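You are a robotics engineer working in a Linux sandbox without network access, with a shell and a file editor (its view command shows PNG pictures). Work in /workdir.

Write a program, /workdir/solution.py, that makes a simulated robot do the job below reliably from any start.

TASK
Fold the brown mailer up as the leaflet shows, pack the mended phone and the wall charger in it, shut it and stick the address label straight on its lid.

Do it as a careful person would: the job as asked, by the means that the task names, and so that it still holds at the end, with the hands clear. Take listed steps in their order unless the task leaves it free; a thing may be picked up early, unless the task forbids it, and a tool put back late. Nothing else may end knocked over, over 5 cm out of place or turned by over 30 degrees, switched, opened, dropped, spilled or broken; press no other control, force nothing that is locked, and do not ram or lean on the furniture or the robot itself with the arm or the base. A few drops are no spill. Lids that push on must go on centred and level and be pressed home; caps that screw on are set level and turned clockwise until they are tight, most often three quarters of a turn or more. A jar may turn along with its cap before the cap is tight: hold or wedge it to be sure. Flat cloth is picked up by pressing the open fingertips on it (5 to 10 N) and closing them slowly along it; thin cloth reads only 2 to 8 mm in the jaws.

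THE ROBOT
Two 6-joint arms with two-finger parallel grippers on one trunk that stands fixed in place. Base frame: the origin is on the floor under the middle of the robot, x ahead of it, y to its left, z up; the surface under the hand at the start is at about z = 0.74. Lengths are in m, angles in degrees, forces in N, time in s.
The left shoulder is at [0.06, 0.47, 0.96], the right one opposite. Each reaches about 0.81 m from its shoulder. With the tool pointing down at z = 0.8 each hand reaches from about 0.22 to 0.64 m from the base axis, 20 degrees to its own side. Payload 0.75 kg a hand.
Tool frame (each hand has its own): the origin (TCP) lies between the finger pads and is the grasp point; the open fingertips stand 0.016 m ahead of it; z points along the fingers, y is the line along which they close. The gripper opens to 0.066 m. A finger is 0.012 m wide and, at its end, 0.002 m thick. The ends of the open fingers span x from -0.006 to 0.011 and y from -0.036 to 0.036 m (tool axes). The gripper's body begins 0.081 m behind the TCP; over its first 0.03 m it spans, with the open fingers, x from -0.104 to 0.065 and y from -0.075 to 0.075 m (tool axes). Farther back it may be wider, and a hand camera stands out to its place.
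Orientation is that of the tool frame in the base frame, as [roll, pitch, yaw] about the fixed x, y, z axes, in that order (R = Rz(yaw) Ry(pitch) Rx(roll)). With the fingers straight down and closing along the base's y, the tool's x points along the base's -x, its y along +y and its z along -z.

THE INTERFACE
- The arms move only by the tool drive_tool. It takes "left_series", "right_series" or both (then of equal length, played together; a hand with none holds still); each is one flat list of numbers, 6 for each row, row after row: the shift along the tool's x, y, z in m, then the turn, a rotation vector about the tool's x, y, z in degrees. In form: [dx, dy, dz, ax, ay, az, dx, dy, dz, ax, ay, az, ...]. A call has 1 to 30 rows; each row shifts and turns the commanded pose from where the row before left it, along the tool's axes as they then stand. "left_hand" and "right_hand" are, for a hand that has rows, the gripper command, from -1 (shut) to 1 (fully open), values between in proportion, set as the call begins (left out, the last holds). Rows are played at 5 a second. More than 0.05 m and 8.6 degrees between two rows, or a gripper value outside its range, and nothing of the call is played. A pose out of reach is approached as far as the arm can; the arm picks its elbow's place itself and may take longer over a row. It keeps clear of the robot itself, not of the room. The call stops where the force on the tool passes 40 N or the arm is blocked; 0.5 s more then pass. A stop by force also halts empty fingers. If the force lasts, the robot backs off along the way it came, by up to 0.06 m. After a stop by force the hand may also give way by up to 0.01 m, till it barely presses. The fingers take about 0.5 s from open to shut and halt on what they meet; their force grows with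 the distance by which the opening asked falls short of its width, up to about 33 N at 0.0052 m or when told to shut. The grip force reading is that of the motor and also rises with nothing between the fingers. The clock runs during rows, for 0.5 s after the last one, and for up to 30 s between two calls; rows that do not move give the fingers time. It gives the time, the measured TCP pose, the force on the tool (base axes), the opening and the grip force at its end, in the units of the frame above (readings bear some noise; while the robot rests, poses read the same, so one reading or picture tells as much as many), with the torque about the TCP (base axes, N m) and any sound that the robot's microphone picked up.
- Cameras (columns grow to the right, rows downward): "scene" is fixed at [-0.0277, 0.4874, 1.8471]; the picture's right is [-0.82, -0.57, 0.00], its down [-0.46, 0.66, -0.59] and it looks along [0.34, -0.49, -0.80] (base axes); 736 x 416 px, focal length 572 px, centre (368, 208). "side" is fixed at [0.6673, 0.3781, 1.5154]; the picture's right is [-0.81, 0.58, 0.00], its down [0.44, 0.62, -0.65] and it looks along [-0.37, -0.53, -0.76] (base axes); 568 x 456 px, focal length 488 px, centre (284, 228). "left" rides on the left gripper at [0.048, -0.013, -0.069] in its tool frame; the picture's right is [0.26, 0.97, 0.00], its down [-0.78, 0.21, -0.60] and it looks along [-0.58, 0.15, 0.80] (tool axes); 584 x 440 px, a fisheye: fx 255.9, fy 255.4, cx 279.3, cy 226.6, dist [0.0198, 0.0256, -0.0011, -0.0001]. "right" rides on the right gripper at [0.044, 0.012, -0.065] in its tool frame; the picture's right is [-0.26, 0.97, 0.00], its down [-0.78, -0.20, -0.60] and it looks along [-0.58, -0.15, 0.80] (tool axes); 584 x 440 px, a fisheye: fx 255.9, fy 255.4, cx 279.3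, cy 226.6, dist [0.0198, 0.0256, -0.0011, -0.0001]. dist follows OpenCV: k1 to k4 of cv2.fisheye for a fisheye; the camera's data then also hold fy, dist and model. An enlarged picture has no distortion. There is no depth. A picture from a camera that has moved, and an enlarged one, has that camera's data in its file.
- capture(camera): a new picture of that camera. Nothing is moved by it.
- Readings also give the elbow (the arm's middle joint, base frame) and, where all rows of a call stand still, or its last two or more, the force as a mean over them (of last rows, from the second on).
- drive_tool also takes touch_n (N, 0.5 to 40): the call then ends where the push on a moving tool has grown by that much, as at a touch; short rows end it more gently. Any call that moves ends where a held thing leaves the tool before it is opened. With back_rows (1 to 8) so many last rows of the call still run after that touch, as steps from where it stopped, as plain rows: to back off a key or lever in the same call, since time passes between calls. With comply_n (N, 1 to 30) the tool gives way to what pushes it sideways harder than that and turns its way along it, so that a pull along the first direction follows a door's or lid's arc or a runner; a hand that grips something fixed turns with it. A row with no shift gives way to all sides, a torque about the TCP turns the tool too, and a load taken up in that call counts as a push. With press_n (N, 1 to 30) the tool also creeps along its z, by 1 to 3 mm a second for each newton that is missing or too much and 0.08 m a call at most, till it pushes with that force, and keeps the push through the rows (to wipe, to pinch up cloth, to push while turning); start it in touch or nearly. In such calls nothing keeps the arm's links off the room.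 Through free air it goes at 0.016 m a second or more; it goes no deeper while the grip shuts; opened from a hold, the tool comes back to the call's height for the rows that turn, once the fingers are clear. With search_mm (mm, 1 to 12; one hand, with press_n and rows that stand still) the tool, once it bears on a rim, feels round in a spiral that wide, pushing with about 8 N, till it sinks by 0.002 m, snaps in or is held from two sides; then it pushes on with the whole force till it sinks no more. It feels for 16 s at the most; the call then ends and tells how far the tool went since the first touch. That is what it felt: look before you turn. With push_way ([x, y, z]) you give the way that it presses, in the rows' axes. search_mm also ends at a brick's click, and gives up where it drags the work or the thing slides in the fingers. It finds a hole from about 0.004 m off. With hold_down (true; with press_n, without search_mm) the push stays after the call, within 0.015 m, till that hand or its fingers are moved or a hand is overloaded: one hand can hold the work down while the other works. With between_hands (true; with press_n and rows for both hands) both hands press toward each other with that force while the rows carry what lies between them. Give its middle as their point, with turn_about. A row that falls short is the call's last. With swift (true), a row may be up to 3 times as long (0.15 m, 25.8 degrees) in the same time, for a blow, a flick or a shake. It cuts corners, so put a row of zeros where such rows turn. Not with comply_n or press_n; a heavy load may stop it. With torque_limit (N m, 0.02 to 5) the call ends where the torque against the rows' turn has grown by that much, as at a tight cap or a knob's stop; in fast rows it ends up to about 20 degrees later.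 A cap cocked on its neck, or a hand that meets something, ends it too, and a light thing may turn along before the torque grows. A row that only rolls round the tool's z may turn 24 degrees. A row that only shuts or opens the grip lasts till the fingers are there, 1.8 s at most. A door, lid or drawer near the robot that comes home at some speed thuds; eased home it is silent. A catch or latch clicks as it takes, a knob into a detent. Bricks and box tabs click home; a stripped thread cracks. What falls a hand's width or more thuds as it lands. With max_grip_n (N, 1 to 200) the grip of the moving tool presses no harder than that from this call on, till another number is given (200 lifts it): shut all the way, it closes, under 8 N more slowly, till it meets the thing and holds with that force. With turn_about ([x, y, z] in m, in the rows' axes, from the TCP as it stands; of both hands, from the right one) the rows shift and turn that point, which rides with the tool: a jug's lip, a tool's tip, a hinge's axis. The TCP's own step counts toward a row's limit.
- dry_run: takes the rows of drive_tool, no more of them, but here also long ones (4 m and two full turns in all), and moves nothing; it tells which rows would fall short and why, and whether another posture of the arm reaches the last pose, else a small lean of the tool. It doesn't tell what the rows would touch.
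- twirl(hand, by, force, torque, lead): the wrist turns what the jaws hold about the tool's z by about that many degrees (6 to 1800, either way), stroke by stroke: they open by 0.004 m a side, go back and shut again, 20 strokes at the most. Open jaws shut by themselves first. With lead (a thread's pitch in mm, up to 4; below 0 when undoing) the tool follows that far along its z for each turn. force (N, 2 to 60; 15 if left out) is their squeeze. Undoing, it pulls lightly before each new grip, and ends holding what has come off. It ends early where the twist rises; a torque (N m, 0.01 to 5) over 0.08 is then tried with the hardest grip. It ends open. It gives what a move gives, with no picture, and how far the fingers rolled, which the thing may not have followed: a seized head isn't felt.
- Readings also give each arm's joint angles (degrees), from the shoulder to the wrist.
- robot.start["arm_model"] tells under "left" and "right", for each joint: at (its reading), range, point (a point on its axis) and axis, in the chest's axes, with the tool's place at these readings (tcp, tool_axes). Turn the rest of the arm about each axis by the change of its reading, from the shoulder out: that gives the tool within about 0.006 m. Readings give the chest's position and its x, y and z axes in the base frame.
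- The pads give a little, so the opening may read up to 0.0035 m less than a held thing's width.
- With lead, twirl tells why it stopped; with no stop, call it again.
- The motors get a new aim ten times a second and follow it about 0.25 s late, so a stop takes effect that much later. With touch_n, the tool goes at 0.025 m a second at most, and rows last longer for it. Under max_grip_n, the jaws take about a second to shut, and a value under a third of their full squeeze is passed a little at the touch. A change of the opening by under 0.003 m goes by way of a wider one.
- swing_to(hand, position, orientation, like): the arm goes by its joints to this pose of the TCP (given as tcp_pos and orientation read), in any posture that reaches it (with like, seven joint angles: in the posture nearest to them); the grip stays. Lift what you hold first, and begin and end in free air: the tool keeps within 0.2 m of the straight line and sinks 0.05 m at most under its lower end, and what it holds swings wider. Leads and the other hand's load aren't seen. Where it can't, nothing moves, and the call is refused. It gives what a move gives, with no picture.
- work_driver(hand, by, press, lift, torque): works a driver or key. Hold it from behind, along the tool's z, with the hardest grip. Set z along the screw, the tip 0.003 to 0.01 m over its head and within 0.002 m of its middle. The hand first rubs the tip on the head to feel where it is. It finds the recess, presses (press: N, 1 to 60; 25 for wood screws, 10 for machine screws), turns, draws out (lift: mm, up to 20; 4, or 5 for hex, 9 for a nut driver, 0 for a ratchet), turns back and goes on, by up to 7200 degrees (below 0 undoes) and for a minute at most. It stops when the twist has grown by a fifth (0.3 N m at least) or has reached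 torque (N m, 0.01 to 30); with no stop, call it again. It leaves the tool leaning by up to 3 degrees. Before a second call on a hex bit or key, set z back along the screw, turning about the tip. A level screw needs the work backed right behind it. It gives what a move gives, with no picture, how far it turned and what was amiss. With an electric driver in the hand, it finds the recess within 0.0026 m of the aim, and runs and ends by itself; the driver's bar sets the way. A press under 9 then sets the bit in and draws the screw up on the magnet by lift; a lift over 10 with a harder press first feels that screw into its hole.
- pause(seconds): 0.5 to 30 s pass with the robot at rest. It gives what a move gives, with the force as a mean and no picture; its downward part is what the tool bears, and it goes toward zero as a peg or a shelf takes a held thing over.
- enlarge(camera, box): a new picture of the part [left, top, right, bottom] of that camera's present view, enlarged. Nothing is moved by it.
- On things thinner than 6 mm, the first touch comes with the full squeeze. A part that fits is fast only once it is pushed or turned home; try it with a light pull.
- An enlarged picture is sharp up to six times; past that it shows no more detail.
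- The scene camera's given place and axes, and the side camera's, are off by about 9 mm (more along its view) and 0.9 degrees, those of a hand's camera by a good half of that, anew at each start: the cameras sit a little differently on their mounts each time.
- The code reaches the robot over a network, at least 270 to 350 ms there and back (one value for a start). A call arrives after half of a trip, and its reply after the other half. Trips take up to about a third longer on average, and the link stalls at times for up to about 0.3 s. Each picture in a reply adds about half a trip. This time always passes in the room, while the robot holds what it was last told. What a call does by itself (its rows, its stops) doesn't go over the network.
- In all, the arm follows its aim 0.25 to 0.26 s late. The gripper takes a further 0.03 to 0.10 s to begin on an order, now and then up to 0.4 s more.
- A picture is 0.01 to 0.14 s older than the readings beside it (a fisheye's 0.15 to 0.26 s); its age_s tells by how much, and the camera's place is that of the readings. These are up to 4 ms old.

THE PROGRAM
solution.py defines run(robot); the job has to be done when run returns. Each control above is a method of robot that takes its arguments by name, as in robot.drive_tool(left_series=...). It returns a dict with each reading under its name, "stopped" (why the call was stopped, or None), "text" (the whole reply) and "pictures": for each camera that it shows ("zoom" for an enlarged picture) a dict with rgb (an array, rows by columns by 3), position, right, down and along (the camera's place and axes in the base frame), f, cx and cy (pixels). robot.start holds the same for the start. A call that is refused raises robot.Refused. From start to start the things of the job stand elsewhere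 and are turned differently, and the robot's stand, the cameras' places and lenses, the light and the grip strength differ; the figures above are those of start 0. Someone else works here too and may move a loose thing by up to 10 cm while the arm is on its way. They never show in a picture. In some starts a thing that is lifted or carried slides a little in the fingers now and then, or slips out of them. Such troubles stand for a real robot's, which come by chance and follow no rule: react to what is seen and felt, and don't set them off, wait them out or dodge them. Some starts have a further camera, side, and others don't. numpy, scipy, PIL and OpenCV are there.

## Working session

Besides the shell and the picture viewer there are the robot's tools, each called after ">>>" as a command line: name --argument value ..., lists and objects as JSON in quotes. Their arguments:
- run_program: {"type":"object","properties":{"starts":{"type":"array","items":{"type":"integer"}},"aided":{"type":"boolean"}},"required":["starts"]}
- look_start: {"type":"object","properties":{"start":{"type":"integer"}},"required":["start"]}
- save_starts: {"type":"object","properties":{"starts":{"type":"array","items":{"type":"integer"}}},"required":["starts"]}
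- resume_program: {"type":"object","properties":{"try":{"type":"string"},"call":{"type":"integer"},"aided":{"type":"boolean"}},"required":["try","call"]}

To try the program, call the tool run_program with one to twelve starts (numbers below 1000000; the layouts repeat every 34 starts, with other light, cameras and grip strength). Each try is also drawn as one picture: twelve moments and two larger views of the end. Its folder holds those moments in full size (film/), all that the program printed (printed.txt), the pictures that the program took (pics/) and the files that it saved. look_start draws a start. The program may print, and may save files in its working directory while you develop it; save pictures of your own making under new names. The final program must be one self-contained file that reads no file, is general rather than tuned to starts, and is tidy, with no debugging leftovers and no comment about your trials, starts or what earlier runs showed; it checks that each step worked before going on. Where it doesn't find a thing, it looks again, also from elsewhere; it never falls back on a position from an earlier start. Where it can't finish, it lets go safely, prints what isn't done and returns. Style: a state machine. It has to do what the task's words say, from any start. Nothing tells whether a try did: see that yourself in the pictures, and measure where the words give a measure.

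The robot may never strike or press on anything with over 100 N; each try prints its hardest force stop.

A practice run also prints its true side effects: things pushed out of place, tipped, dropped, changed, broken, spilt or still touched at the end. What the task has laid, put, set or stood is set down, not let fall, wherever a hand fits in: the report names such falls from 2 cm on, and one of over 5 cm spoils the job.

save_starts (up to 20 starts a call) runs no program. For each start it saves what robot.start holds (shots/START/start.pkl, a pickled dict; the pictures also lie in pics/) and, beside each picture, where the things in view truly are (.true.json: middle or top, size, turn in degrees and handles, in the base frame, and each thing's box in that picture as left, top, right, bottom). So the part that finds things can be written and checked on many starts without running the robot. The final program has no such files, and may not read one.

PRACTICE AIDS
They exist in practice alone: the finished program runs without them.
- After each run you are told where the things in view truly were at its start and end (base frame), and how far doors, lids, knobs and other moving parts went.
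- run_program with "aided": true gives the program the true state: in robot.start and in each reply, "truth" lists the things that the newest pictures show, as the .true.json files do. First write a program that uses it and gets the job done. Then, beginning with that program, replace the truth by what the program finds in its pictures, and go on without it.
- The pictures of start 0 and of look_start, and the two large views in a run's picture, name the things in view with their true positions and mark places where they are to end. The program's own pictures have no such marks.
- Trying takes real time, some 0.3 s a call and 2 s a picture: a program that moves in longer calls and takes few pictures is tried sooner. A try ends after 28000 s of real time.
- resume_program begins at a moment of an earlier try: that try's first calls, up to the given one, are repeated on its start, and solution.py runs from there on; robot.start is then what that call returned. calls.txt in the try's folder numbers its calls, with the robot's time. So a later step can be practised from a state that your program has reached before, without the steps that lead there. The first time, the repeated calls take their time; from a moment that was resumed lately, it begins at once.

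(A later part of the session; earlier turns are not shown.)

```bash
cd /workdir; for k in 12 0 9; do echo "--- $k"; grep -v 'look\|^==\|!!' runs/076_start$k/out.txt | head -19 | cut -c1-130; done; echo; grep -v 'look\|!!' runs/076_start25/out.txt | sed -n 5,62p | cut -c1-130
```

```text
--- 12
cal 11 ['scene', 'side'] [0.7 0.5 0.2]
room ('right', 0) [362.5 -60.  -70. ] 5
 #102 landed l 8,28,2 e(0,-2,-1) g0.0/26 r 20,-86,6 e(1,-2,-1) g65.9/0 
 #103 bend0 r 21,-77,6 e(3,2,-0) g65.9/0 
 #104 bend0 r 20,-76,7 e(2,2,-0) g66.0/0 
 #105 bend20 r 36,-48,36 e(17,27,6) g65.9/0 box(2,-5,2) 
 #106 bend40 r 38,-44,52 e(19,22,3) g65.9/0 box(2,-6,2) 
 #107 bend58 r 37,-37,61 e(18,15,-2) g65.9/0 box(2,-6,2) 
 #108 bend30 r 29,-59,41 e(11,13,2) g65.9/0 box(2,-6,2) 
 #109 bend22 r 22,-71,33 e(3,4,1) g65.9/0 box(2,-6,2) 
room right [350. -80. -60.] 16
 #164 push r 33,-96,14 e(8,18,3) g0.0/26 
 #165 push r 32,-91,27 e(7,15,4) g0.0/26 
 #166 push r 31,-80,39 e(6,11,2) g0.0/26 
 #167 push r 28,-57,47 e(3,6,1) g0.0/26 
 #171 front l -55,30,1 e(-1,-0,-1) g0.0/26 r 28,-12,22 e(3,1,-1) g0.0/26 
stand_front: the front stands at 0 degrees
room ('right', 0) None 1
 #200 landed l 9,30,3 e(1,0,-1) g0.0/26 r 19,-86,6 e(1,-3,-1) g66.1/0 
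--- 0
cal 11 ['scene', 'side'] [6.9 1.6 0.1]
room ('left', 0) [375. -80. -95.] 16
 #105 landed l -19,-85,6 e(-1,-2,-1) g65.9/0 r -9,29,4 e(-1,-0,0) g0.2/26 
 #106 bend0 l -19,-77,7 e(-1,1,-0) g65.9/0 
 #107 bend0 l -20,-71,8 e(-2,7,1) g66.0/0 box(0,5,-1) 
  #108 STOP stopped in row 2 (right hand): the force on the tool passed its limit at 40 N (the reading
stand_front: stopped in row 2 (right hand): the force on the tool passed its limit at 40 N (the readings are from after the stop);
room ('left', 0) None 12
 #140 landed l -19,-85,6 e(-1,-2,-1) g65.9/0 r -10,29,4 e(-2,-1,-0) g0.2/0 
 #141 bend0 l -20,-76,7 e(-2,2,-0) g65.9/0 
  #142 STOP stopped in row 3 (right hand): the force on the tool passed its limit at 40 N (the reading
stand_front: stopped in row 3 (right hand): the force on the tool passed its limit at 40 N (the readings are from after the stop);
room ('left', 0) None 10
 #172 landed l -19,-86,6 e(-1,-3,-1) g65.9/0 r -8,30,4 e(-0,-0,-0) g0.2/0 
 #173 bend0 l -20,-77,6 e(-1,1,-0) g65.9/0 
 #174 bend0 l -19,-76,7 e(-0,3,0) g66.0/0 
  #175 STOP stopped in row 4 (right hand): the force on the tool passed its limit at 40 N (the reading
stand_front: stopped in row 4 (right hand): the force on the tool passed its limit at 40 N (the readings are from after the stop);
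room ('left', 0) [375. -80. -95.] 16
--- 9
cal 11 ['scene', 'side'] [-2.9 -0.5  0. ]
room ('left', 180) [ 337.5  -60.  -130. ] 1
stand_front: right hand out of reach, approached as far as the arm can: row 1 (row 1: the arm would meet the robot's body; short b
room ('left', 180) None 1
 #121 landed l -20,-85,5 e(-1,-2,-2) g65.7/0 r -7,30,3 e(0,-0,-1) g0.2/24 
 #122 bend0 l -22,-77,6 e(-3,1,-1) g65.7/0 
 #123 bend0 l -22,-77,6 e(-3,1,-1) g66.1/0 
 #124 bend20 l -40,-53,37 e(-21,22,8) g65.9/0 box(1,-6,-1) 
 #125 bend40 l -40,-46,53 e(-21,20,4) g65.9/0 box(0,-8,-1) 
 #126 bend58 l -38,-41,61 e(-19,12,-2) g65.9/0 box(0,-8,-1) 
 #127 bend30 l -30,-60,43 e(-12,11,3) g65.9/0 box(0,-8,-1) 
 #128 bend22 l -23,-71,33 e(-4,3,2) g65.9/0 box(0,-8,-1) 
stand_front: the front stands at 0 degrees
room ('left', 180) None 1
 #163 landed l -19,-84,5 e(-1,-1,-1) g66.0/1 r -8,29,3 e(-0,-1,-1) g0.2/22 
 #164 bend0 l -20,-77,6 e(-2,1,-1) g66.0/0 
 #165 bend0 l -20,-77,6 e(-2,1,-1) g66.1/0 
 #166 bend20 l -24,-73,22 e(-5,2,-7) g66.1/0 box(-1,3,-2) front=14
 #167 bend40 l -38,-47,54 e(-19,19,5) g66.0/0 box(-0,-3,-1) front=0

== #87 t177 clear_table
== #87 t177 stand_front
room ('right', 0) [350.  -0. -50.] 1
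 #136 landed l 7,29,4 e(-0,-0,-0) g0.1/26 r 21,-86,5 e(2,-3,-2) g66.2/0 
 #137 bend0 r 23,-77,5 e(5,1,-2) g66.2/0 
 #138 bend0 r 25,-76,6 e(6,2,-1) g66.3/0 
 #139 bend20 r 30,-54,40 e(11,22,11) g66.2/0 box(-2,-11,0) 
 #140 bend40 r 33,-51,54 e(14,15,4) g66.2/0 box(-2,-14,0) 
 #141 bend58 r 32,-46,61 e(13,7,-3) g66.2/0 box(-2,-14,0) 
 #142 bend30 r 29,-63,41 e(10,8,2) g66.2/0 box(-2,-14,0) 
 #143 bend22 r 24,-73,30 e(5,2,-1) g66.2/0 box(-2,-14,0) 
stand_front: the front stands at 1 degrees
== #155 t264 stand_front
room ('right', 180) None 1
 #174 landed l 6,29,3 e(-0,-1,-0) g0.1/26 r 20,-86,5 e(1,-3,-2) g66.2/0 
 #175 bend1 r 22,-77,6 e(3,1,-1) g66.2/0 
 #176 bend1 r 22,-77,5 e(4,2,-2) g66.3/0 
 #177 bend20 r 28,-53,40 e(9,22,11) g66.2/0 box(-2,-14,-0) 
 #178 bend40 r 31,-50,54 e(12,16,6) g66.2/0 box(-2,-15,0) 
 #179 bend58 r 31,-44,63 e(13,8,1) g66.2/0 box(-2,-15,0) 
 #180 bend30 r 27,-63,42 e(8,8,3) g66.2/0 box(-2,-15,0) 
 #181 bend22 r 25,-72,33 e(6,3,2) g66.2/0 box(-2,-15,0) 
stand_front: the front stands at 1 degrees
== #193 t313 stand_front
room ('right', 180) None 1
 #211 landed l 7,29,3 e(-1,-1,-1) g0.1/26 r 18,-87,5 e(-0,-3,-2) g66.2/0 
 #212 bend1 r 20,-77,6 e(2,1,-1) g66.2/0 
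 #213 bend1 r 20,-77,5 e(2,2,-1) g66.3/0 
 #214 bend20 r 22,-74,23 e(3,1,-6) g66.3/0 front=14
 #215 bend40 r 22,-65,46 e(3,1,-2) g66.2/0 front=38
 #216 bend58 r 22,-53,60 e(3,-1,-3) g66.2/0 front=54
 #217 bend30 r 22,-69,38 e(3,3,-0) g66.2/0 front=30
 #218 bend22 r 22,-73,29 e(3,1,-1) g66.2/0 front=24
== #226 t359 stand_front
room right [337.5 -40.  -45. ] 14
 #265 push r 25,-110,13 e(0,4,2) g0.0/25 
 #266 push r 26,-102,25 e(1,4,2) g0.0/26 box(1,2,1) front=40
 #267 push r 27,-88,37 e(2,2,1) g0.0/26 box(1,2,2) front=57
 #268 push r 26,-62,47 e(1,0,1) g0.0/26 box(1,2,2) front=84
 #272 front l -54,30,1 e(-0,0,-1) g0.1/26 r 27,-16,26 e(2,-3,2) g0.0/26 box(1,3,2) Rfear=-22 front=145 Lfear=-22
== #281 t429 stand_back
room ('right', 0) None 1
stand_back: something is in the way of the right hand
== #304 t464 stand_back
room ('right', 0) None 1
 #321 landed l 8,99,3 e(0,-1,-1) g0.1/26 r 18,-30,5 e(-0,-4,-2) g66.1/1 
 #322 bend-0 r 19,-20,5 e(0,1,-2) g66.1/1 
 #323 bend-0 r 19,-19,5 e(0,1,-1) g66.1/1 
 #324 bend20 r 19,-15,41 e(1,0,-4) g66.1/0 box(-0,2,-0,t17) back=14 lid=3
 #325 bend40 r 19,-11,57 e(-0,-14,-21) g66.1/1 box(-1,5,-0,t20) back=6 lid=13
  #326 STOP stopped in row 8 (right hand): the force on the tool passed its limit at 40 N (the reading
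stand_back: stopped in row 8 (right hand): the force on the tool passed its limit at 40 N (the readings are from after the stop); 
== #336 t513 stand_back
room ('right', 0) None 1
stand_back: something is in the way of the right hand
== #359 t548 stand_back
room ('right', 0) None 1
stand_back: something is in the way of the right hand
```

```bash
cd /workdir; for d in runs/074*; do echo "--- $d"; grep 'room\|squeezed\|turned\| left ' $d/out.txt | head -14 | cut -c1-120; done; cat exp/slit.py | head -40; for d in runs/073*; do echo "--- $d"; tail -n +4 $d/out.txt | grep -v 'look\|==' | head -14 | cut -c1-110; done
```

```text
--- runs/074_start0
room ('right', 97, 0) None 16
 #70 squeezed r 97,80,1 e(0,-4,0) g57.5/16 
 #71 turned r 97,67,19 e(-0,-5,-6) g39.9/0 box(0,4,-0) 
 #73 left r 95,48,74 e(-2,0,1) g65.9/0 box(-0,3,-1) 
room ('right', 97, 0) None 16
 #100 squeezed r 97,87,1 e(-0,4,1) g40.0/0 box(-1,-4,-0) 
 #101 turned r 97,74,18 e(-0,-2,0) g38.7/0 box(-1,-5,-1) 
 #103 left r 98,58,73 e(1,1,-1) g65.8/0 box(-1,-6,-2) 
room ('right', 97, 0) None 16
 #131 squeezed r 97,89,2 e(-0,6,1) g39.3/0 box(-2,-4,-1) 
 #132 turned r 97,74,18 e(0,-2,1) g38.6/0 box(-2,-8,-2) 
 #134 left r 97,59,75 e(0,2,2) g66.2/0 box(-2,-9,-3) 
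room ('right', 97, 0) None 16
 #159 squeezed r 96,80,1 e(-1,-3,0) g57.5/16 
--- runs/074_start12
room ('right', 97, 0) None 16
 #79 squeezed r 97,80,1 e(0,-3,0) g56.3/16 
 #80 turned r 98,68,19 e(1,-4,-6) g39.6/0 box(-0,2,-0) 
 #82 left r 97,49,73 e(-0,1,-0) g65.8/0 
room ('right', 97, 0) None 16
 #108 squeezed r 95,81,1 e(-2,-2,0) g57.7/16 box(-1,2,1) 
 #109 turned r 98,67,19 e(1,-5,-6) g39.8/0 box(2,3,0) 
 #111 left r 97,49,73 e(-0,1,0) g65.6/0 box(2,2,-0) 
room ('right', 97, 0) None 16
 #135 squeezed r 98,80,1 e(1,-4,0) g56.9/16 
 #136 turned r 98,68,19 e(1,-4,-6) g39.3/0 box(1,3,1) 
 #138 left r 97,49,72 e(0,1,-1) g66.1/0 box(1,2,-0) 
room ('right', 97, 0) None 16
 #164 squeezed r 98,81,1 e(1,-3,0) g58.2/15 box(-2,3,0) 
--- runs/074_start22
room ('right', 97, 0) [312.5  40.  -90. ] 13
 #131 squeezed r 96,90,1 e(-1,7,1) g39.3/0 box(-1,-3,-1) 
 #132 turned r 99,76,18 e(2,1,-0) g38.2/0 box(-1,-5,-3) 
 #134 left r 95,58,74 e(-2,0,0) g66.1/0 box(-0,-6,-3) 
room ('left', 97, 0) None 10
 #161 squeezed l -96,85,1 e(1,1,1) g40.0/0 
 #162 turned l -98,73,18 e(-1,-2,-0) g38.7/0 box(-1,-2,1) 
 #164 left l -96,58,74 e(1,1,0) g65.5/0 box(0,-2,2) 
room ('right', 97, 0) [312.5  40.  -90. ] 13
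 #218 squeezed r 97,84,1 e(-0,0,1) g41.7/5 box(-1,-2,-0) 
 #219 turned r 98,73,18 e(1,-2,-1) g38.4/0 box(-1,-2,-1) 
 #221 left r 94,54,71 e(-3,-2,-3) g65.9/0 box(0,-3,-1) 
room ('right', 97, 0) None 13
 #249 squeezed r 97,81,0 e(0,-3,0) g56.5/15 box(-1,2,0) 
--- runs/074_start25
room ('right', 97, 0) [300.  20. -75.] 11
 #129 squeezed r 98,81,-1 e(1,-3,-1) g55.2/15 
 #130 turned r 98,67,18 e(1,-5,-6) g39.1/0 box(1,2,-0) 
 #132 left r 97,48,73 e(-0,-1,0) g65.9/0 box(2,1,-1) 
room ('right', 97, 0) None 13
 #157 squeezed r 96,86,0 e(-1,2,-0) g40.1/0 box(-2,-4,-1) 
 #158 turned r 97,73,18 e(-0,-2,-0) g39.4/0 box(-1,-5,-2) 
 #160 left r 97,57,75 e(-0,0,1) g66.1/0 box(-1,-5,-2) 
room ('right', 97, 0) None 13
 #187 squeezed r 98,81,-1 e(1,-3,-1) g55.7/16 
 #188 turned r 97,69,18 e(0,-3,-6) g39.1/0 box(-0,2,0) 
 #190 left r 95,51,76 e(-2,2,3) g66.0/0 box(-1,2,-0) 
room ('right', 97, 0) None 13
 #217 squeezed r 98,89,0 e(1,6,-0) g40.7/3 box(-0,-6,-1) 
--- runs/074_start9
room ('right', 97, 0) [300. -60. -65.] 16
 #108 squeezed r 97,84,-0 e(0,0,-1) g51.7/16 
  #109 STOP stopped in row 9 (right hand): the held thing left the tool; the commanded pose is now the
 #111 turned r 101,71,18 e(4,-2,-5) g38.9/0 box(3,10,-3,t1) back=10 Rbear=7
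 #113 left r 97,50,72 e(-0,-1,-1) g65.9/0 box(-1,-20,-5,t10) 
room ('right', 97, 0) [312.5 -60.  -70. ] 16
  !! [('crease_walls', 1509), ('lever', 1516), ('make_room', 1254)] box(0,0,0,t11) 
room ('right', 97, 0) None 11
 #149 squeezed r 97,81,1 e(-0,-3,1) g56.6/16 back=8
 #150 turned r 97,71,24 e(0,-1,-1) g51.4/17 box(-1,5,-2) back=61 Rbear=-2
 #152 left r 97,48,73 e(0,-1,-0) g66.3/0 box(0,-24,-4,t11) back=22 Rbear=4 Router=-4
room ('right', 97, 0) [312.5 -60.  -65. ] 16
  !! [('crease_walls', 1509), ('lever', 1516), ('make_room', 1254)] box(0,0,0,t11) 
room ('right', 97, 0) [325. -80. -85.] 12

def _slit(self):
    self.look('front')
    side, u = self.make_room({(s, u): [(s, across_front(s, u, a), OPEN) for a in (-3.5, 25, 53)] for u in (97, -97) for s in BOTH})
    arm = self.arm[side]
    at = lambda *args, **more: across_front(side, u, *args, **more)
    self.park(OTHER[side])
    for S, tilt, N in ((200, -2, 15), (20, -2, 15), (200, 0, 15), (20, 0, 10), (200, -3.5, 15), (20, -3.5, 15)):
        print('VARIANT', S, tilt, N)
        try:
            self.look()
            self.reach(side, at(tilt, z=18, v=-50.5), OPEN)
            self.work(side, [at(tilt, z=7, v=-50.5)], step=0.004)
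            self.settle(side)
            self.work(side, [at(tilt, v=-50.5)], step=0.003)
            self.bear_down(N, side)
            self.st('landed', side)
            self.close(side, 0.042, S, wait=7)
            gap = arm.gap * 1000
            self.st('squeezed', side)
            v = -50.5 - (66 - gap) / 2
            self.work(side, [at(a, v=v, gap=gap) for a in (4, 10)], sliding=True)
            self.st('10', side)
            self.work(side, [at(a, v=v, gap=gap) for a in (15, 20)], sliding=True)
            self.st('20', side)
            self.work(side, [at(a, v=v, gap=gap) for a in (14, 7, tilt)], sliding=True)
            self.relax(side)
            self.close(side, OPEN)
            self.lift_off(side)
        except Trouble as e:
            print('trouble', e)
            self.recover()
    raise SystemExit
Job.raise_front = _slit
--- runs/073_start12
room ('right', 97) [350. -60. -80.] 16
VARIANT 200 -2 15
 #96 landed r 97,-83,-0 e(-0,1,-0) g66.1/0 
 #97 squeezed r 96,-83,1 e(-1,0,0) g45.1/10 box(-0,3,-1) 
 #98 10 r 96,-81,5 e(-1,2,-0) g41.6/0 box(-0,3,-1) 
 #99 20 r 96,-80,8 e(-1,2,-1) g41.3/0 box(-0,3,-1) 
VARIANT 20 -2 15
 #117 landed r 97,-84,0 e(0,-1,-0) g65.8/0 
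 #118 squeezed r 97,-84,-1 e(0,-1,-1) g51.9/19 box(2,-1,-1) 
 #119 10 r 98,-84,3 e(1,-1,-3) g51.7/19 box(1,-2,-0) front=10
 #120 20 r 98,-83,8 e(1,-1,-2) g51.2/18 box(1,-2,-0) front=19
VARIANT 200 0 15
 #138 landed r 97,-83,-1 e(0,0,-3) g65.8/0 box(0,4,1) 
 #139 squeezed r 97,-82,-1 e(0,1,-2) g51.7/33 
--- runs/073_start22
fetch charger [ 525.8 -125.5   90.1] [-36. -12.   0.] 16
aside charger [   0.4   -0.3 -180. ] 0.10588125496239027 0.013960030005024894
room ('left', 97) [ 300.   20. -120.] 6
room ('left', 97) [ 300.   20. -120.] 6
VARIANT 200 -2 15
 #147 landed l -97,-82,-0 e(0,1,-0) g66.0/0 
 #148 squeezed l -97,-82,-0 e(-0,1,-0) g51.4/30 
 #149 10 l -98,-81,6 e(-1,2,-0) g51.4/30 box(-0,-2,-0) front=11
 #150 20 l -98,-80,10 e(-1,2,0) g51.4/30 box(1,-3,-1) front=21
VARIANT 20 -2 15
 #168 landed l -95,-82,-0 e(2,1,-1) g65.5/0 
 #169 squeezed l -95,-82,-1 e(2,2,-1) g51.3/20 
 #170 10 l -96,-82,3 e(1,1,-3) g51.5/20 front=12
 #171 20 l -96,-81,7 e(1,1,-3) g51.8/20 front=22
--- runs/073_start25
aside charger [ 0.3 -0.3  0. ] 0.12670966082739415 0.008398251056671142
room ('left', 97) [ 300.   60. -130.] 6
VARIANT 200 -2 15
 #124 landed l -98,-83,0 e(-1,1,0) g65.9/0 
 #125 squeezed l -97,-82,1 e(-0,1,1) g46.8/17 box(0,3,1) 
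 #126 10 l -97,-81,5 e(-0,2,-0) g41.6/0 
 #127 20 l -97,-80,9 e(-0,2,-1) g40.6/0 
VARIANT 20 -2 15
 #147 landed l -97,-82,0 e(-0,2,0) g65.4/0 
 #148 squeezed l -97,-81,1 e(0,2,0) g53.2/19 
 #149 10 l -97,-81,6 e(0,3,0) g51.5/19 front=12
 #150 20 l -97,-79,11 e(0,3,0) g51.3/18 box(1,-2,-1) front=21
VARIANT 200 0 15
 #169 landed l -96,-84,2 e(1,-0,0) g65.4/0 
--- runs/073_start9
room ('right', 97) [300. -80. -60.] 11
room ('right', 97) [300. -80. -60.] 11
room ('right', 97) [300. -80. -60.] 11
VARIANT 200 -2 15
 #143 landed r 97,-84,0 e(0,-1,-0) g65.6/0 
 #144 squeezed r 97,-84,1 e(-0,-0,0) g47.4/19 
 #145 10 r 97,-82,5 e(-0,1,-0) g41.5/0 
 #146 20 r 96,-81,8 e(-1,1,-1) g40.7/0 
VARIANT 20 -2 15
 #165 landed r 97,-85,0 e(-0,-1,-0) g65.4/0 
 #166 squeezed r 97,-83,-1 e(-0,0,-1) g51.8/19 
 #167 10 r 97,-83,3 e(-0,0,-3) g51.7/18 box(0,-2,-0) front=10
 #168 20 r 97,-82,8 e(-0,0,-2) g51.5/19 box(0,-2,-0) front=19
VARIANT 200 0 15
```

```bash
cd /workdir; ls; wc -l src/*.py src_ctx8/*.py; cat mk.sh; cat src/base.py src/motion.py
```

```text
__pycache__
cal12.pkl
exp
mk.sh
old
pics
runs
shots
solution.py
src
src_ctx6
src_ctx7
src_ctx8
start0
tools
view
   130 src/base.py
   103 src/bench.py
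   124 src/card.py
    68 src/dev5.py
   167 src/eyes.py
   462 src/job.py
   269 src/motion.py
   305 src/plan.py
   159 src/poses.py
    53 src/room.py
    23 src/run5.py
    44 src/shape.py
   109 src/sight.py
    21 src/truth5.py
   130 src_ctx8/base.py
   103 src_ctx8/bench.py
   124 src_ctx8/card.py
    68 src_ctx8/dev5.py
   167 src_ctx8/eyes.py
   449 src_ctx8/job.py
   269 src_ctx8/motion.py
   301 src_ctx8/plan.py
   157 src_ctx8/poses.py
    53 src_ctx8/room.py
    23 src_ctx8/run5.py
    44 src_ctx8/shape.py
   109 src_ctx8/sight.py
    21 src_ctx8/truth5.py
  4055 total
# sh mk.sh truth|eyes STOP [RUN CALL [START]]
cd /workdir
python3 - "$2" "$3" "$4" "$5" <<'P' > /tmp/resume.py
import sys,glob,pickle
print('STOP=%r; START=%r'%(sys.argv[1],sys.argv[4]))
if sys.argv[2]:
    n=int(sys.argv[3]); snaps,keep=pickle.load(open(glob.glob('runs/'+sys.argv[2]+'*')[0]+'/snaps.pkl','rb')); print('RESUME=',(n,snaps[n],keep))
else: print('RESUME=None')
P
cd src; cat base.py motion.py shape.py card.py room.py eyes.py $(ls track.py things.py 2>/dev/null) poses.py bench.py sight.py plan.py job.py ${EXP:+../$EXP} /tmp/resume.py dev5.py ${1}5.py run5.py > ../solution.py; cd ..; python3 -m py_compile solution.py
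from collections import Counter, namedtuple

import cv2
import numpy as np
from scipy import ndimage
from scipy.optimize import least_squares
from scipy.spatial import cKDTree
from scipy.spatial.transform import Rotation

SIDES = ('left', 'right')
BOTH = SIDES[::-1]
OTHER = {'left': 'right', 'right': 'left'}
SIGN = {'left': -1, 'right': 1}
TABLE = 0.74
UP = np.array([0., 0., 1.])


class Trouble(Exception):
    """A step did not work out."""


class Slipped(Trouble):
    """What a hand held has left it."""


    """Things have been rearranged, so the step has to begin anew."""


# ---------------------------------------------------------------- geometry

def unit(v):
    v = np.asarray(v, float)
    return v / np.linalg.norm(v)


def pose(p=(0, 0, 0), R=np.eye(3)):
    T = np.eye(4)
    T[:3, :3], T[:3, 3] = R, p
    return T


def inv(T):
    return pose(-T[:3, :3].T @ T[:3, 3], T[:3, :3].T)


def on_table(x, y, yaw, z=0.):
    return pose([x, y, TABLE + z], rot([0, 0, np.radians(yaw)]))


def where(T):
    """x, y and yaw of a pose on the table."""
    return np.array([T[0, 3], T[1, 3], np.degrees(np.arctan2(T[1, 0], T[0, 0]))])


def apply(T, X):
    return np.asarray(X, float) @ T[:3, :3].T + T[:3, 3]


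def skew(a):
    return np.array([[0, -a[2], a[1]], [a[2], 0, -a[0]], [-a[1], a[0], 0]])


def rot(v):
    angle = np.linalg.norm(v)
    if angle < 1e-12:
        return np.eye(3)
    K = skew(np.asarray(v) / angle)
    return np.eye(3) + np.sin(angle) * K + (1 - np.cos(angle)) * K @ K


def rotv(R):
    w = np.array([R[2, 1] - R[1, 2], R[0, 2] - R[2, 0], R[1, 0] - R[0, 1]]) / 2
    sin, cos = np.linalg.norm(w), (np.trace(R) - 1) / 2
    if cos < -0.9:
        return Rotation.from_matrix(R).as_rotvec()
    return w if sin < 1e-9 else w * np.arctan2(sin, cos) / sin


def nudge(x):
    """The pose for a small shift and turn."""
    return pose(x[:3], rot(x[3:]))


def deviation(A, B):
    D = inv(A) @ B
    return np.r_[D[:3, 3], rotv(D[:3, :3])]


def axes(z, y):
    """The rotation with this z axis whose y axis is nearest to y."""
    z = unit(z)
    y = unit(np.asarray(y, float) - z * np.dot(y, z))
    return np.column_stack([np.cross(y, z), y, z])


def squared_up(M):
    u, _, v = np.linalg.svd(M)
    return u @ v


def between(A, B, f):
    turn = rotv(A[:3, :3].T @ B[:3, :3])
    return pose(A[:3, 3] + f * (B[:3, 3] - A[:3, 3]), A[:3, :3] @ rot(f * turn))


def apart(A, B):
    """Distance in metres and angle in degrees between two poses."""
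    return np.linalg.norm(A[:3, 3] - B[:3, 3]), np.degrees(np.linalg.norm(rotv(A[:3, :3].T @ B[:3, :3])))


def raised(T, mm):
    return pose([0, 0, mm / 1000]) @ T


def backed(T, mm):
    return T @ pose([0, 0, -mm / 1000])


def grid(*lines):
    return np.stack(np.meshgrid(*lines, indexing='ij'), -1).reshape(-1, len(lines))


def sind(a):
    return np.sin(np.radians(a))


def cosd(a):
    return np.cos(np.radians(a))


# ---------------------------------------------------------------- arms

JOINTS = [0, 1, 3, 4, 5, 6]                             # the third reading is no real joint
TIP = pose([0.003, 0, 0.016])                           # between the fingertips, from the TCP
OPEN = 0.066
GIVE = 1 / np.array([48., 265., 227., 11., 40., 10.])   # radians per N m of outer load
SAG = np.radians([0, .2, .19, 1.2, .5, 2])              # radians per N m of the arm's weight
LAG = np.radians([.27, .1, .15, .14, .17, .3])          # by friction
LOAD_LAG = np.radians([0, .115, .125, 0, 0, 0])         # by friction, per N m


class Chain:
    """Kinematics of one arm, from its joints to the point between its fingertips."""

    def __init__(self, model, chest):
        self.q0 = np.radians(model['at'])[JOINTS]
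        self.limits = np.radians(model['range'])[JOINTS]
        self.points = np.array(model['point'])[JOINTS] + chest
        self.axes = np.array([unit(model['axis'][j]) for j in JOINTS])
        self.end = pose(np.array(model['tcp']) + chest, squared_up(np.array(model['tool_axes']).T)) @ TIP
        self.K = np.array([skew(a) for a in self.axes])
        self.K2 = self.K @ self.K

    def forward(self, q):
        """Pose, Jacobian and the places of the joints."""
        d = (q - self.q0)[:, None, None]
        turns = np.eye(3) + np.sin(d) * self.K + (1 - np.cos(d)) * self.K2
        R, t, A, P = np.eye(3), np.zeros(3), np.zeros((6, 3)), np.zeros((6, 3))
        for i in range(6):
            A[i], P[i] = R @ self.axes[i], R @ self.points[i] + t
            R = R @ turns[i]
            t = P[i] - R @ self.points[i]
        T = pose(t, R) @ self.end
        return T, np.vstack([np.cross(A, T[:3, 3] - P).T, A.T]), P

    def inverse(self, T, q):
        """Joints near q for a pose, and by how much they miss it."""
        for _ in range(40):
            F, J, _ = self.forward(q)
            e = np.r_[T[:3, 3] - F[:3, 3], rotv(T[:3, :3] @ F[:3, :3].T)]
            if np.abs(e).max() < 2e-5:
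                break
            d = np.linalg.solve(J.T @ J + 1e-5 * np.eye(6), J.T @ e)
            q = np.clip(q + d / max(1, np.abs(d).max() / 0.3), *self.limits.T)
        return q, np.linalg.norm(e[:3]) + 0.1 * np.linalg.norm(e[3:])

    def postures(self, T):
        """Joints for many poses at once, with the elbow up and the wrist bent the usual way; NaN out of reach."""
        shoulder, elbow, wrist = self.points[[1, 2, 4]]
        upper, fore = np.linalg.norm(elbow - shoulder), np.linalg.norm(wrist - elbow)
        reach = np.vstack([wrist, (T @ inv(self.end) @ [*wrist, 1])[:, :3]]) - shoulder
        r = np.linalg.norm(reach, axis=1)
        opposite = lambda a, b, c: np.arccos(np.clip((a * a + b * b - c * c) / (2 * a * b), -1, 1))
        swing = np.arctan2(reach[:, 1], reach[:, 0]) * self.axes[0, 2]
        d = np.column_stack([swing, -np.arcsin(reach[:, 2] / r) - opposite(upper, r, fore), -opposite(upper, fore, r)])
        d = d[1:] - d[0]
        arm = Rotation.from_rotvec(d[:, :1] * self.axes[0]) * Rotation.from_rotvec((d[:, 1:2] + d[:, 2:]) * self.axes[1])
        frame = axes(np.cross(self.axes[3], self.axes[4]), self.axes[4])
        straight = rot(-self.q0[4] * self.axes[4])
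        hand = frame.T @ arm.inv().as_matrix() @ T[:, :3, :3] @ (straight @ self.end[:3, :3]).T @ frame
        roll, spin = np.arctan2(hand[:, 1, 0], -hand[:, 2, 0]), np.arctan2(hand[:, 0, 1], hand[:, 0, 2])
        spin = spin * np.sign(straight @ self.axes[5] @ self.axes[3])
        q = self.q0 + np.column_stack([d, roll, np.arccos(np.clip(hand[:, 0, 0], -1, 1)) - self.q0[4], spin])
        q = (q + np.pi) % (2 * np.pi) - np.pi
        return np.where(r[1:, None] < upper + fore, q, np.nan)

    def weight(self, q):
        """Rough torque of the arm's own weight on each joint."""
        T, J, P = self.forward(q)
        masses = ((0.8, (P[1] + P[2]) / 2, 1), (0.7, (P[2] + P[4]) / 2, 2), (0.6, apply(T, [-0.02, 0, -0.125]), 5))
        return sum(np.einsum('ij,ij->i', J[3:].T, np.cross(p - P, -9.81 * m * UP)) * (np.arange(6) <= last)
                   for m, p, last in masses)


class Arm:
    """One arm: where it truly is, and what to command so that its soft, sticky joints get somewhere."""

    def __init__(self, side, start):
        self.side = side
        self.chain = Chain(start['arm_model'][side], np.array(start['chest position']))
        self.offset, self.base = np.zeros(6), np.eye(4)
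        self.way, self.trim, self.force = np.zeros(6), np.zeros(6), np.zeros(3)
        self.command, self.grip, self.load = None, OPEN, None
        self.read(start)
        self.aim = self.q

    def read(self, reply):
        R = Rotation.from_euler('xyz', reply[self.side + '_orientation'], degrees=True).as_matrix()
        self.measured = pose(reply[self.side + '_tcp_pos'], R)
        T = self.measured @ TIP
        q = np.radians(reply[self.side + '_joint angles'])[JOINTS]
        F, J, _ = self.chain.forward(q)
        weight = np.repeat([10., 1.], 3)
        e, J = np.r_[T[:3, 3] - F[:3, 3], rotv(R @ F[:3, :3].T)] * weight, J * weight[:, None]
        self.q = q + np.linalg.solve(J.T @ J + np.eye(6), J.T @ e)
        self.gap = reply[self.side + '_finger_gap']
        self.squeeze = reply[self.side + '_finger_force']

    def true(self, q):
        return self.base @ self.chain.forward(q + self.offset)[0]

    @property
    def T(self):
        return self.true(self.q)

    @property
    def goal(self):
        return self.true(self.aim)

    def balls(self):
        """Balls that cover the arm and its hand: centres and radii."""
        _, shoulder, elbow, _, wrist, _ = self.chain.forward(self.q + self.offset)[2]
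        links = np.vstack([np.linspace(a, b, 12) for a, b in ((shoulder - 0.1 * UP, shoulder), (shoulder, elbow), (elbow, wrist))])
        hand = hand_points(self.T, self.gap)
        radii = np.repeat([0.085, 0.058, 0.042, 0.01, 0.015], [12, 12, 12, 2 * len(FINGER_POINTS), len(PALM_POINTS)])
        return np.column_stack([np.vstack([links, hand]), radii])

    def solve(self, T, near=None):
        q, miss = self.chain.inverse(inv(self.base) @ T, (self.aim if near is None else near) + self.offset)
        q = q - self.offset
        inside = np.all(np.abs(q - self.chain.limits.mean(1)) < np.ptp(self.chain.limits, axis=1) / 2 - 0.05)
        return q if miss < 5e-4 and inside else None

    def posture(self, T):
        """Joints for a pose, with the wrist bent the usual way; None if there are none."""
        q = self.chain.postures((inv(self.base) @ T)[None])[0] - self.offset
        return self.solve(T, q) if q[4] > 0.12 else None

    def ease(self, T):
        """For many poses, how many degrees the joints stay from their limits and from a straight elbow or wrist."""
        q = self.chain.postures(inv(self.base) @ T) - self.offset
        low, high = self.chain.limits.T
        spare = np.column_stack([q - low, high - q, (q[:, 2] - 0.3) / 2, q[:, 4] - 0.1, (high[5] - np.abs(q[:, 5])) / 2.5])
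        return np.nan_to_num(np.degrees(spare.min(1)), nan=-90)

    def along(self, path):
        aims = [self.aim]
        for T in path:
            aims.append(self.solve(T, aims[-1]))
            if aims[-1] is None:
                raise Trouble(f'the {self.side} hand cannot reach {np.round(T[:3, 3], 3)}')
        return aims[1:]

    def drive(self, q, force):
        """Joint command under which the arm comes to rest at q while it pushes with a force."""
        weight, load = self.chain.weight(q), -self.chain.forward(q)[1][:3].T @ force
        return q - SAG * weight - GIVE * load + self.way * (LAG + LOAD_LAG * np.abs(weight)) + self.trim


class Hands:
    """Moves both arms through true poses of their fingertips."""

    def __init__(self, robot):
        self.robot = robot
        self.arm = {side: Arm(side, robot.start) for side in SIDES}
        self.clicks = 0

    def take(self, reply):
        if 'left_tcp_pos' in reply:
            for arm in self.arm.values():
                arm.read(reply)
        self.clicks += any('sound' in key and 'click' in str(value) for key, value in reply.items())
        return reply

    def swing(self, side, q):
        """Go by the joints; this also makes the robot's commanded pose known."""
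        arm = self.arm[side]
        arm.way, arm.trim, arm.force = np.zeros(6), np.zeros(6), np.zeros(3)
        command = arm.drive(q, arm.force)
        T = arm.chain.forward(command)[0] @ inv(TIP)
        self.take(self.robot.swing_to(
            hand=side, position=T[:3, 3].tolist(), like=np.insert(np.degrees(command), 2, 0).tolist(),
            orientation=Rotation.from_matrix(T[:3, :3]).as_euler('xyz', degrees=True).tolist()))
        arm.command, arm.aim = T, q

    def go(self, ways, step=0.03, turn=7., grip=None, force=None, **options):
        """Lead hands together, each through its poses; step and turn are the most per row."""
        ways = {s: w if isinstance(w, list) else [w] for s, w in ways.items()}
        for side in list(grip or ()) + list(force or ()):
            ways.setdefault(side, [self.arm[side].goal])
        legs = max(len(w) for w in ways.values())
        ways = {s: [self.arm[s].goal] + w + w[-1:] * (legs - len(w)) for s, w in ways.items()}
        paths = {s: [] for s in ways}
        for i in range(legs):
            n = max(np.divide(apart(w[i], w[i + 1]), (step, turn)).max() for w in ways.values())
            n = max(1, int(np.ceil(n - 1e-6)))
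            for s, w in ways.items():
                paths[s] += [between(w[i], w[i + 1], (k + 1) / n) for k in range(n)]
        return self.lead({s: self.arm[s].along(path) for s, path in paths.items()}, grip, force, **options)

    def lead(self, aims, grip=None, force=None, free=False, wait=0, sliding=False, **options):
        """Lead the hands through joint angles; a new force to push with comes on by degrees."""
        commands = {s: [] for s in aims}
        for s, path in aims.items():
            arm = self.arm[s]
            push = np.array((force or {}).get(s, arm.force), float)
            before = arm.q if free else arm.aim
            arm.trim = arm.trim * (not free)
            for k, q in enumerate(path):
                arm.way = np.clip(arm.way + (q - before) / np.radians(0.06), -1, 1)
                driven, before = arm.drive(q, arm.force + (push - arm.force) * (k + 1) / len(path)), q
                commands[s].append(arm.chain.forward(driven)[0] @ inv(TIP))
            arm.aim, arm.force = path[-1], push
        for s, gap in (grip or {}).items():
            self.arm[s].grip = gap
            options[s + '_hand'] = float(np.clip(2 * gap / OPEN - 1, -1, 1))
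            options.setdefault('max_grip_n', 200)
        for _ in range(4):
            try:
                return self.play(commands, wait, options)
            except Slipped:
                if not sliding:
                    raise
                commands = {s: c[-1:] for s, c in commands.items()}
                for s in aims:
                    self.arm[s].aim = aims[s][-1]

    def play(self, commands, wait, options):
        rows = {s: [] for s in commands}
        for targets in zip(*commands.values()):
            starts = [self.arm[s].command for s in commands]
            n = int(max(np.divide(apart(A, B), (0.0495, 8.5)).max() for A, B in zip(starts, targets))) + 1
            for s, A, B in zip(commands, starts, targets):
                for k in range(n):
                    D = inv(between(A, B, k / n)) @ between(A, B, (k + 1) / n)
                    rows[s] += D[:3, 3].tolist() + np.degrees(rotv(D[:3, :3])).tolist()
                self.arm[s].command = B
        rows = {s: r + [0.] * 6 * wait for s, r in rows.items()}
        for i in range(0, max(map(len, rows.values())), 180):
            self.drive({s: r[i:i + 180] for s, r in rows.items()}, options)

    def drive(self, rows, options):
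        reply = self.take(self.robot.drive_tool(**{s + '_series': r for s, r in rows.items()}, **options))
        why = reply['stopped'] or next((f'{k}: {v}' for k, v in reply.items() if 'out of reach' in k), None)
        if why:
            for side in rows:
                self.swing(side, self.arm[side].q)
            raise (Slipped if 'left the tool' in why else Trouble)(why)

    def close(self, side, gap, most=200, wait=2):
        """Set a hand's opening while it stands still."""
        self.arm[side].grip, self.arm[side].load = gap, None
        try:
            self.drive({side: [0.] * 6 * wait}, {side + '_hand': 2 * gap / OPEN - 1, 'max_grip_n': most})
        except Slipped:
            pass
        return self.arm[side].gap

    def error(self, side):
        return self.arm[side].goal[:3, 3] - self.arm[side].T[:3, 3]

    def settle(self, *sides, within=0.001, tries=3):
        """Correct what is left between the hands and their goals."""
        for _ in range(tries):
            off = [s for s in sides if np.linalg.norm(self.error(s)) > within]
            if not off:
                break
            for s in off:
                arm = self.arm[s]
                if np.linalg.norm(self.error(s)) > 0.015:
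                    raise Trouble(f'something is in the way of the {s} hand')
                miss = arm.aim - arm.q
                miss = miss * (np.abs(miss) > np.radians(0.03))
                same = miss * arm.way > 0
                arm.trim = arm.trim + np.where(same, 0.9, 0.3) * miss
                arm.way = np.where(miss == 0, arm.way / 2, np.clip(arm.way * same + miss / np.radians(0.12), -1, 1))
            self.go({s: self.arm[s].goal for s in off})
```

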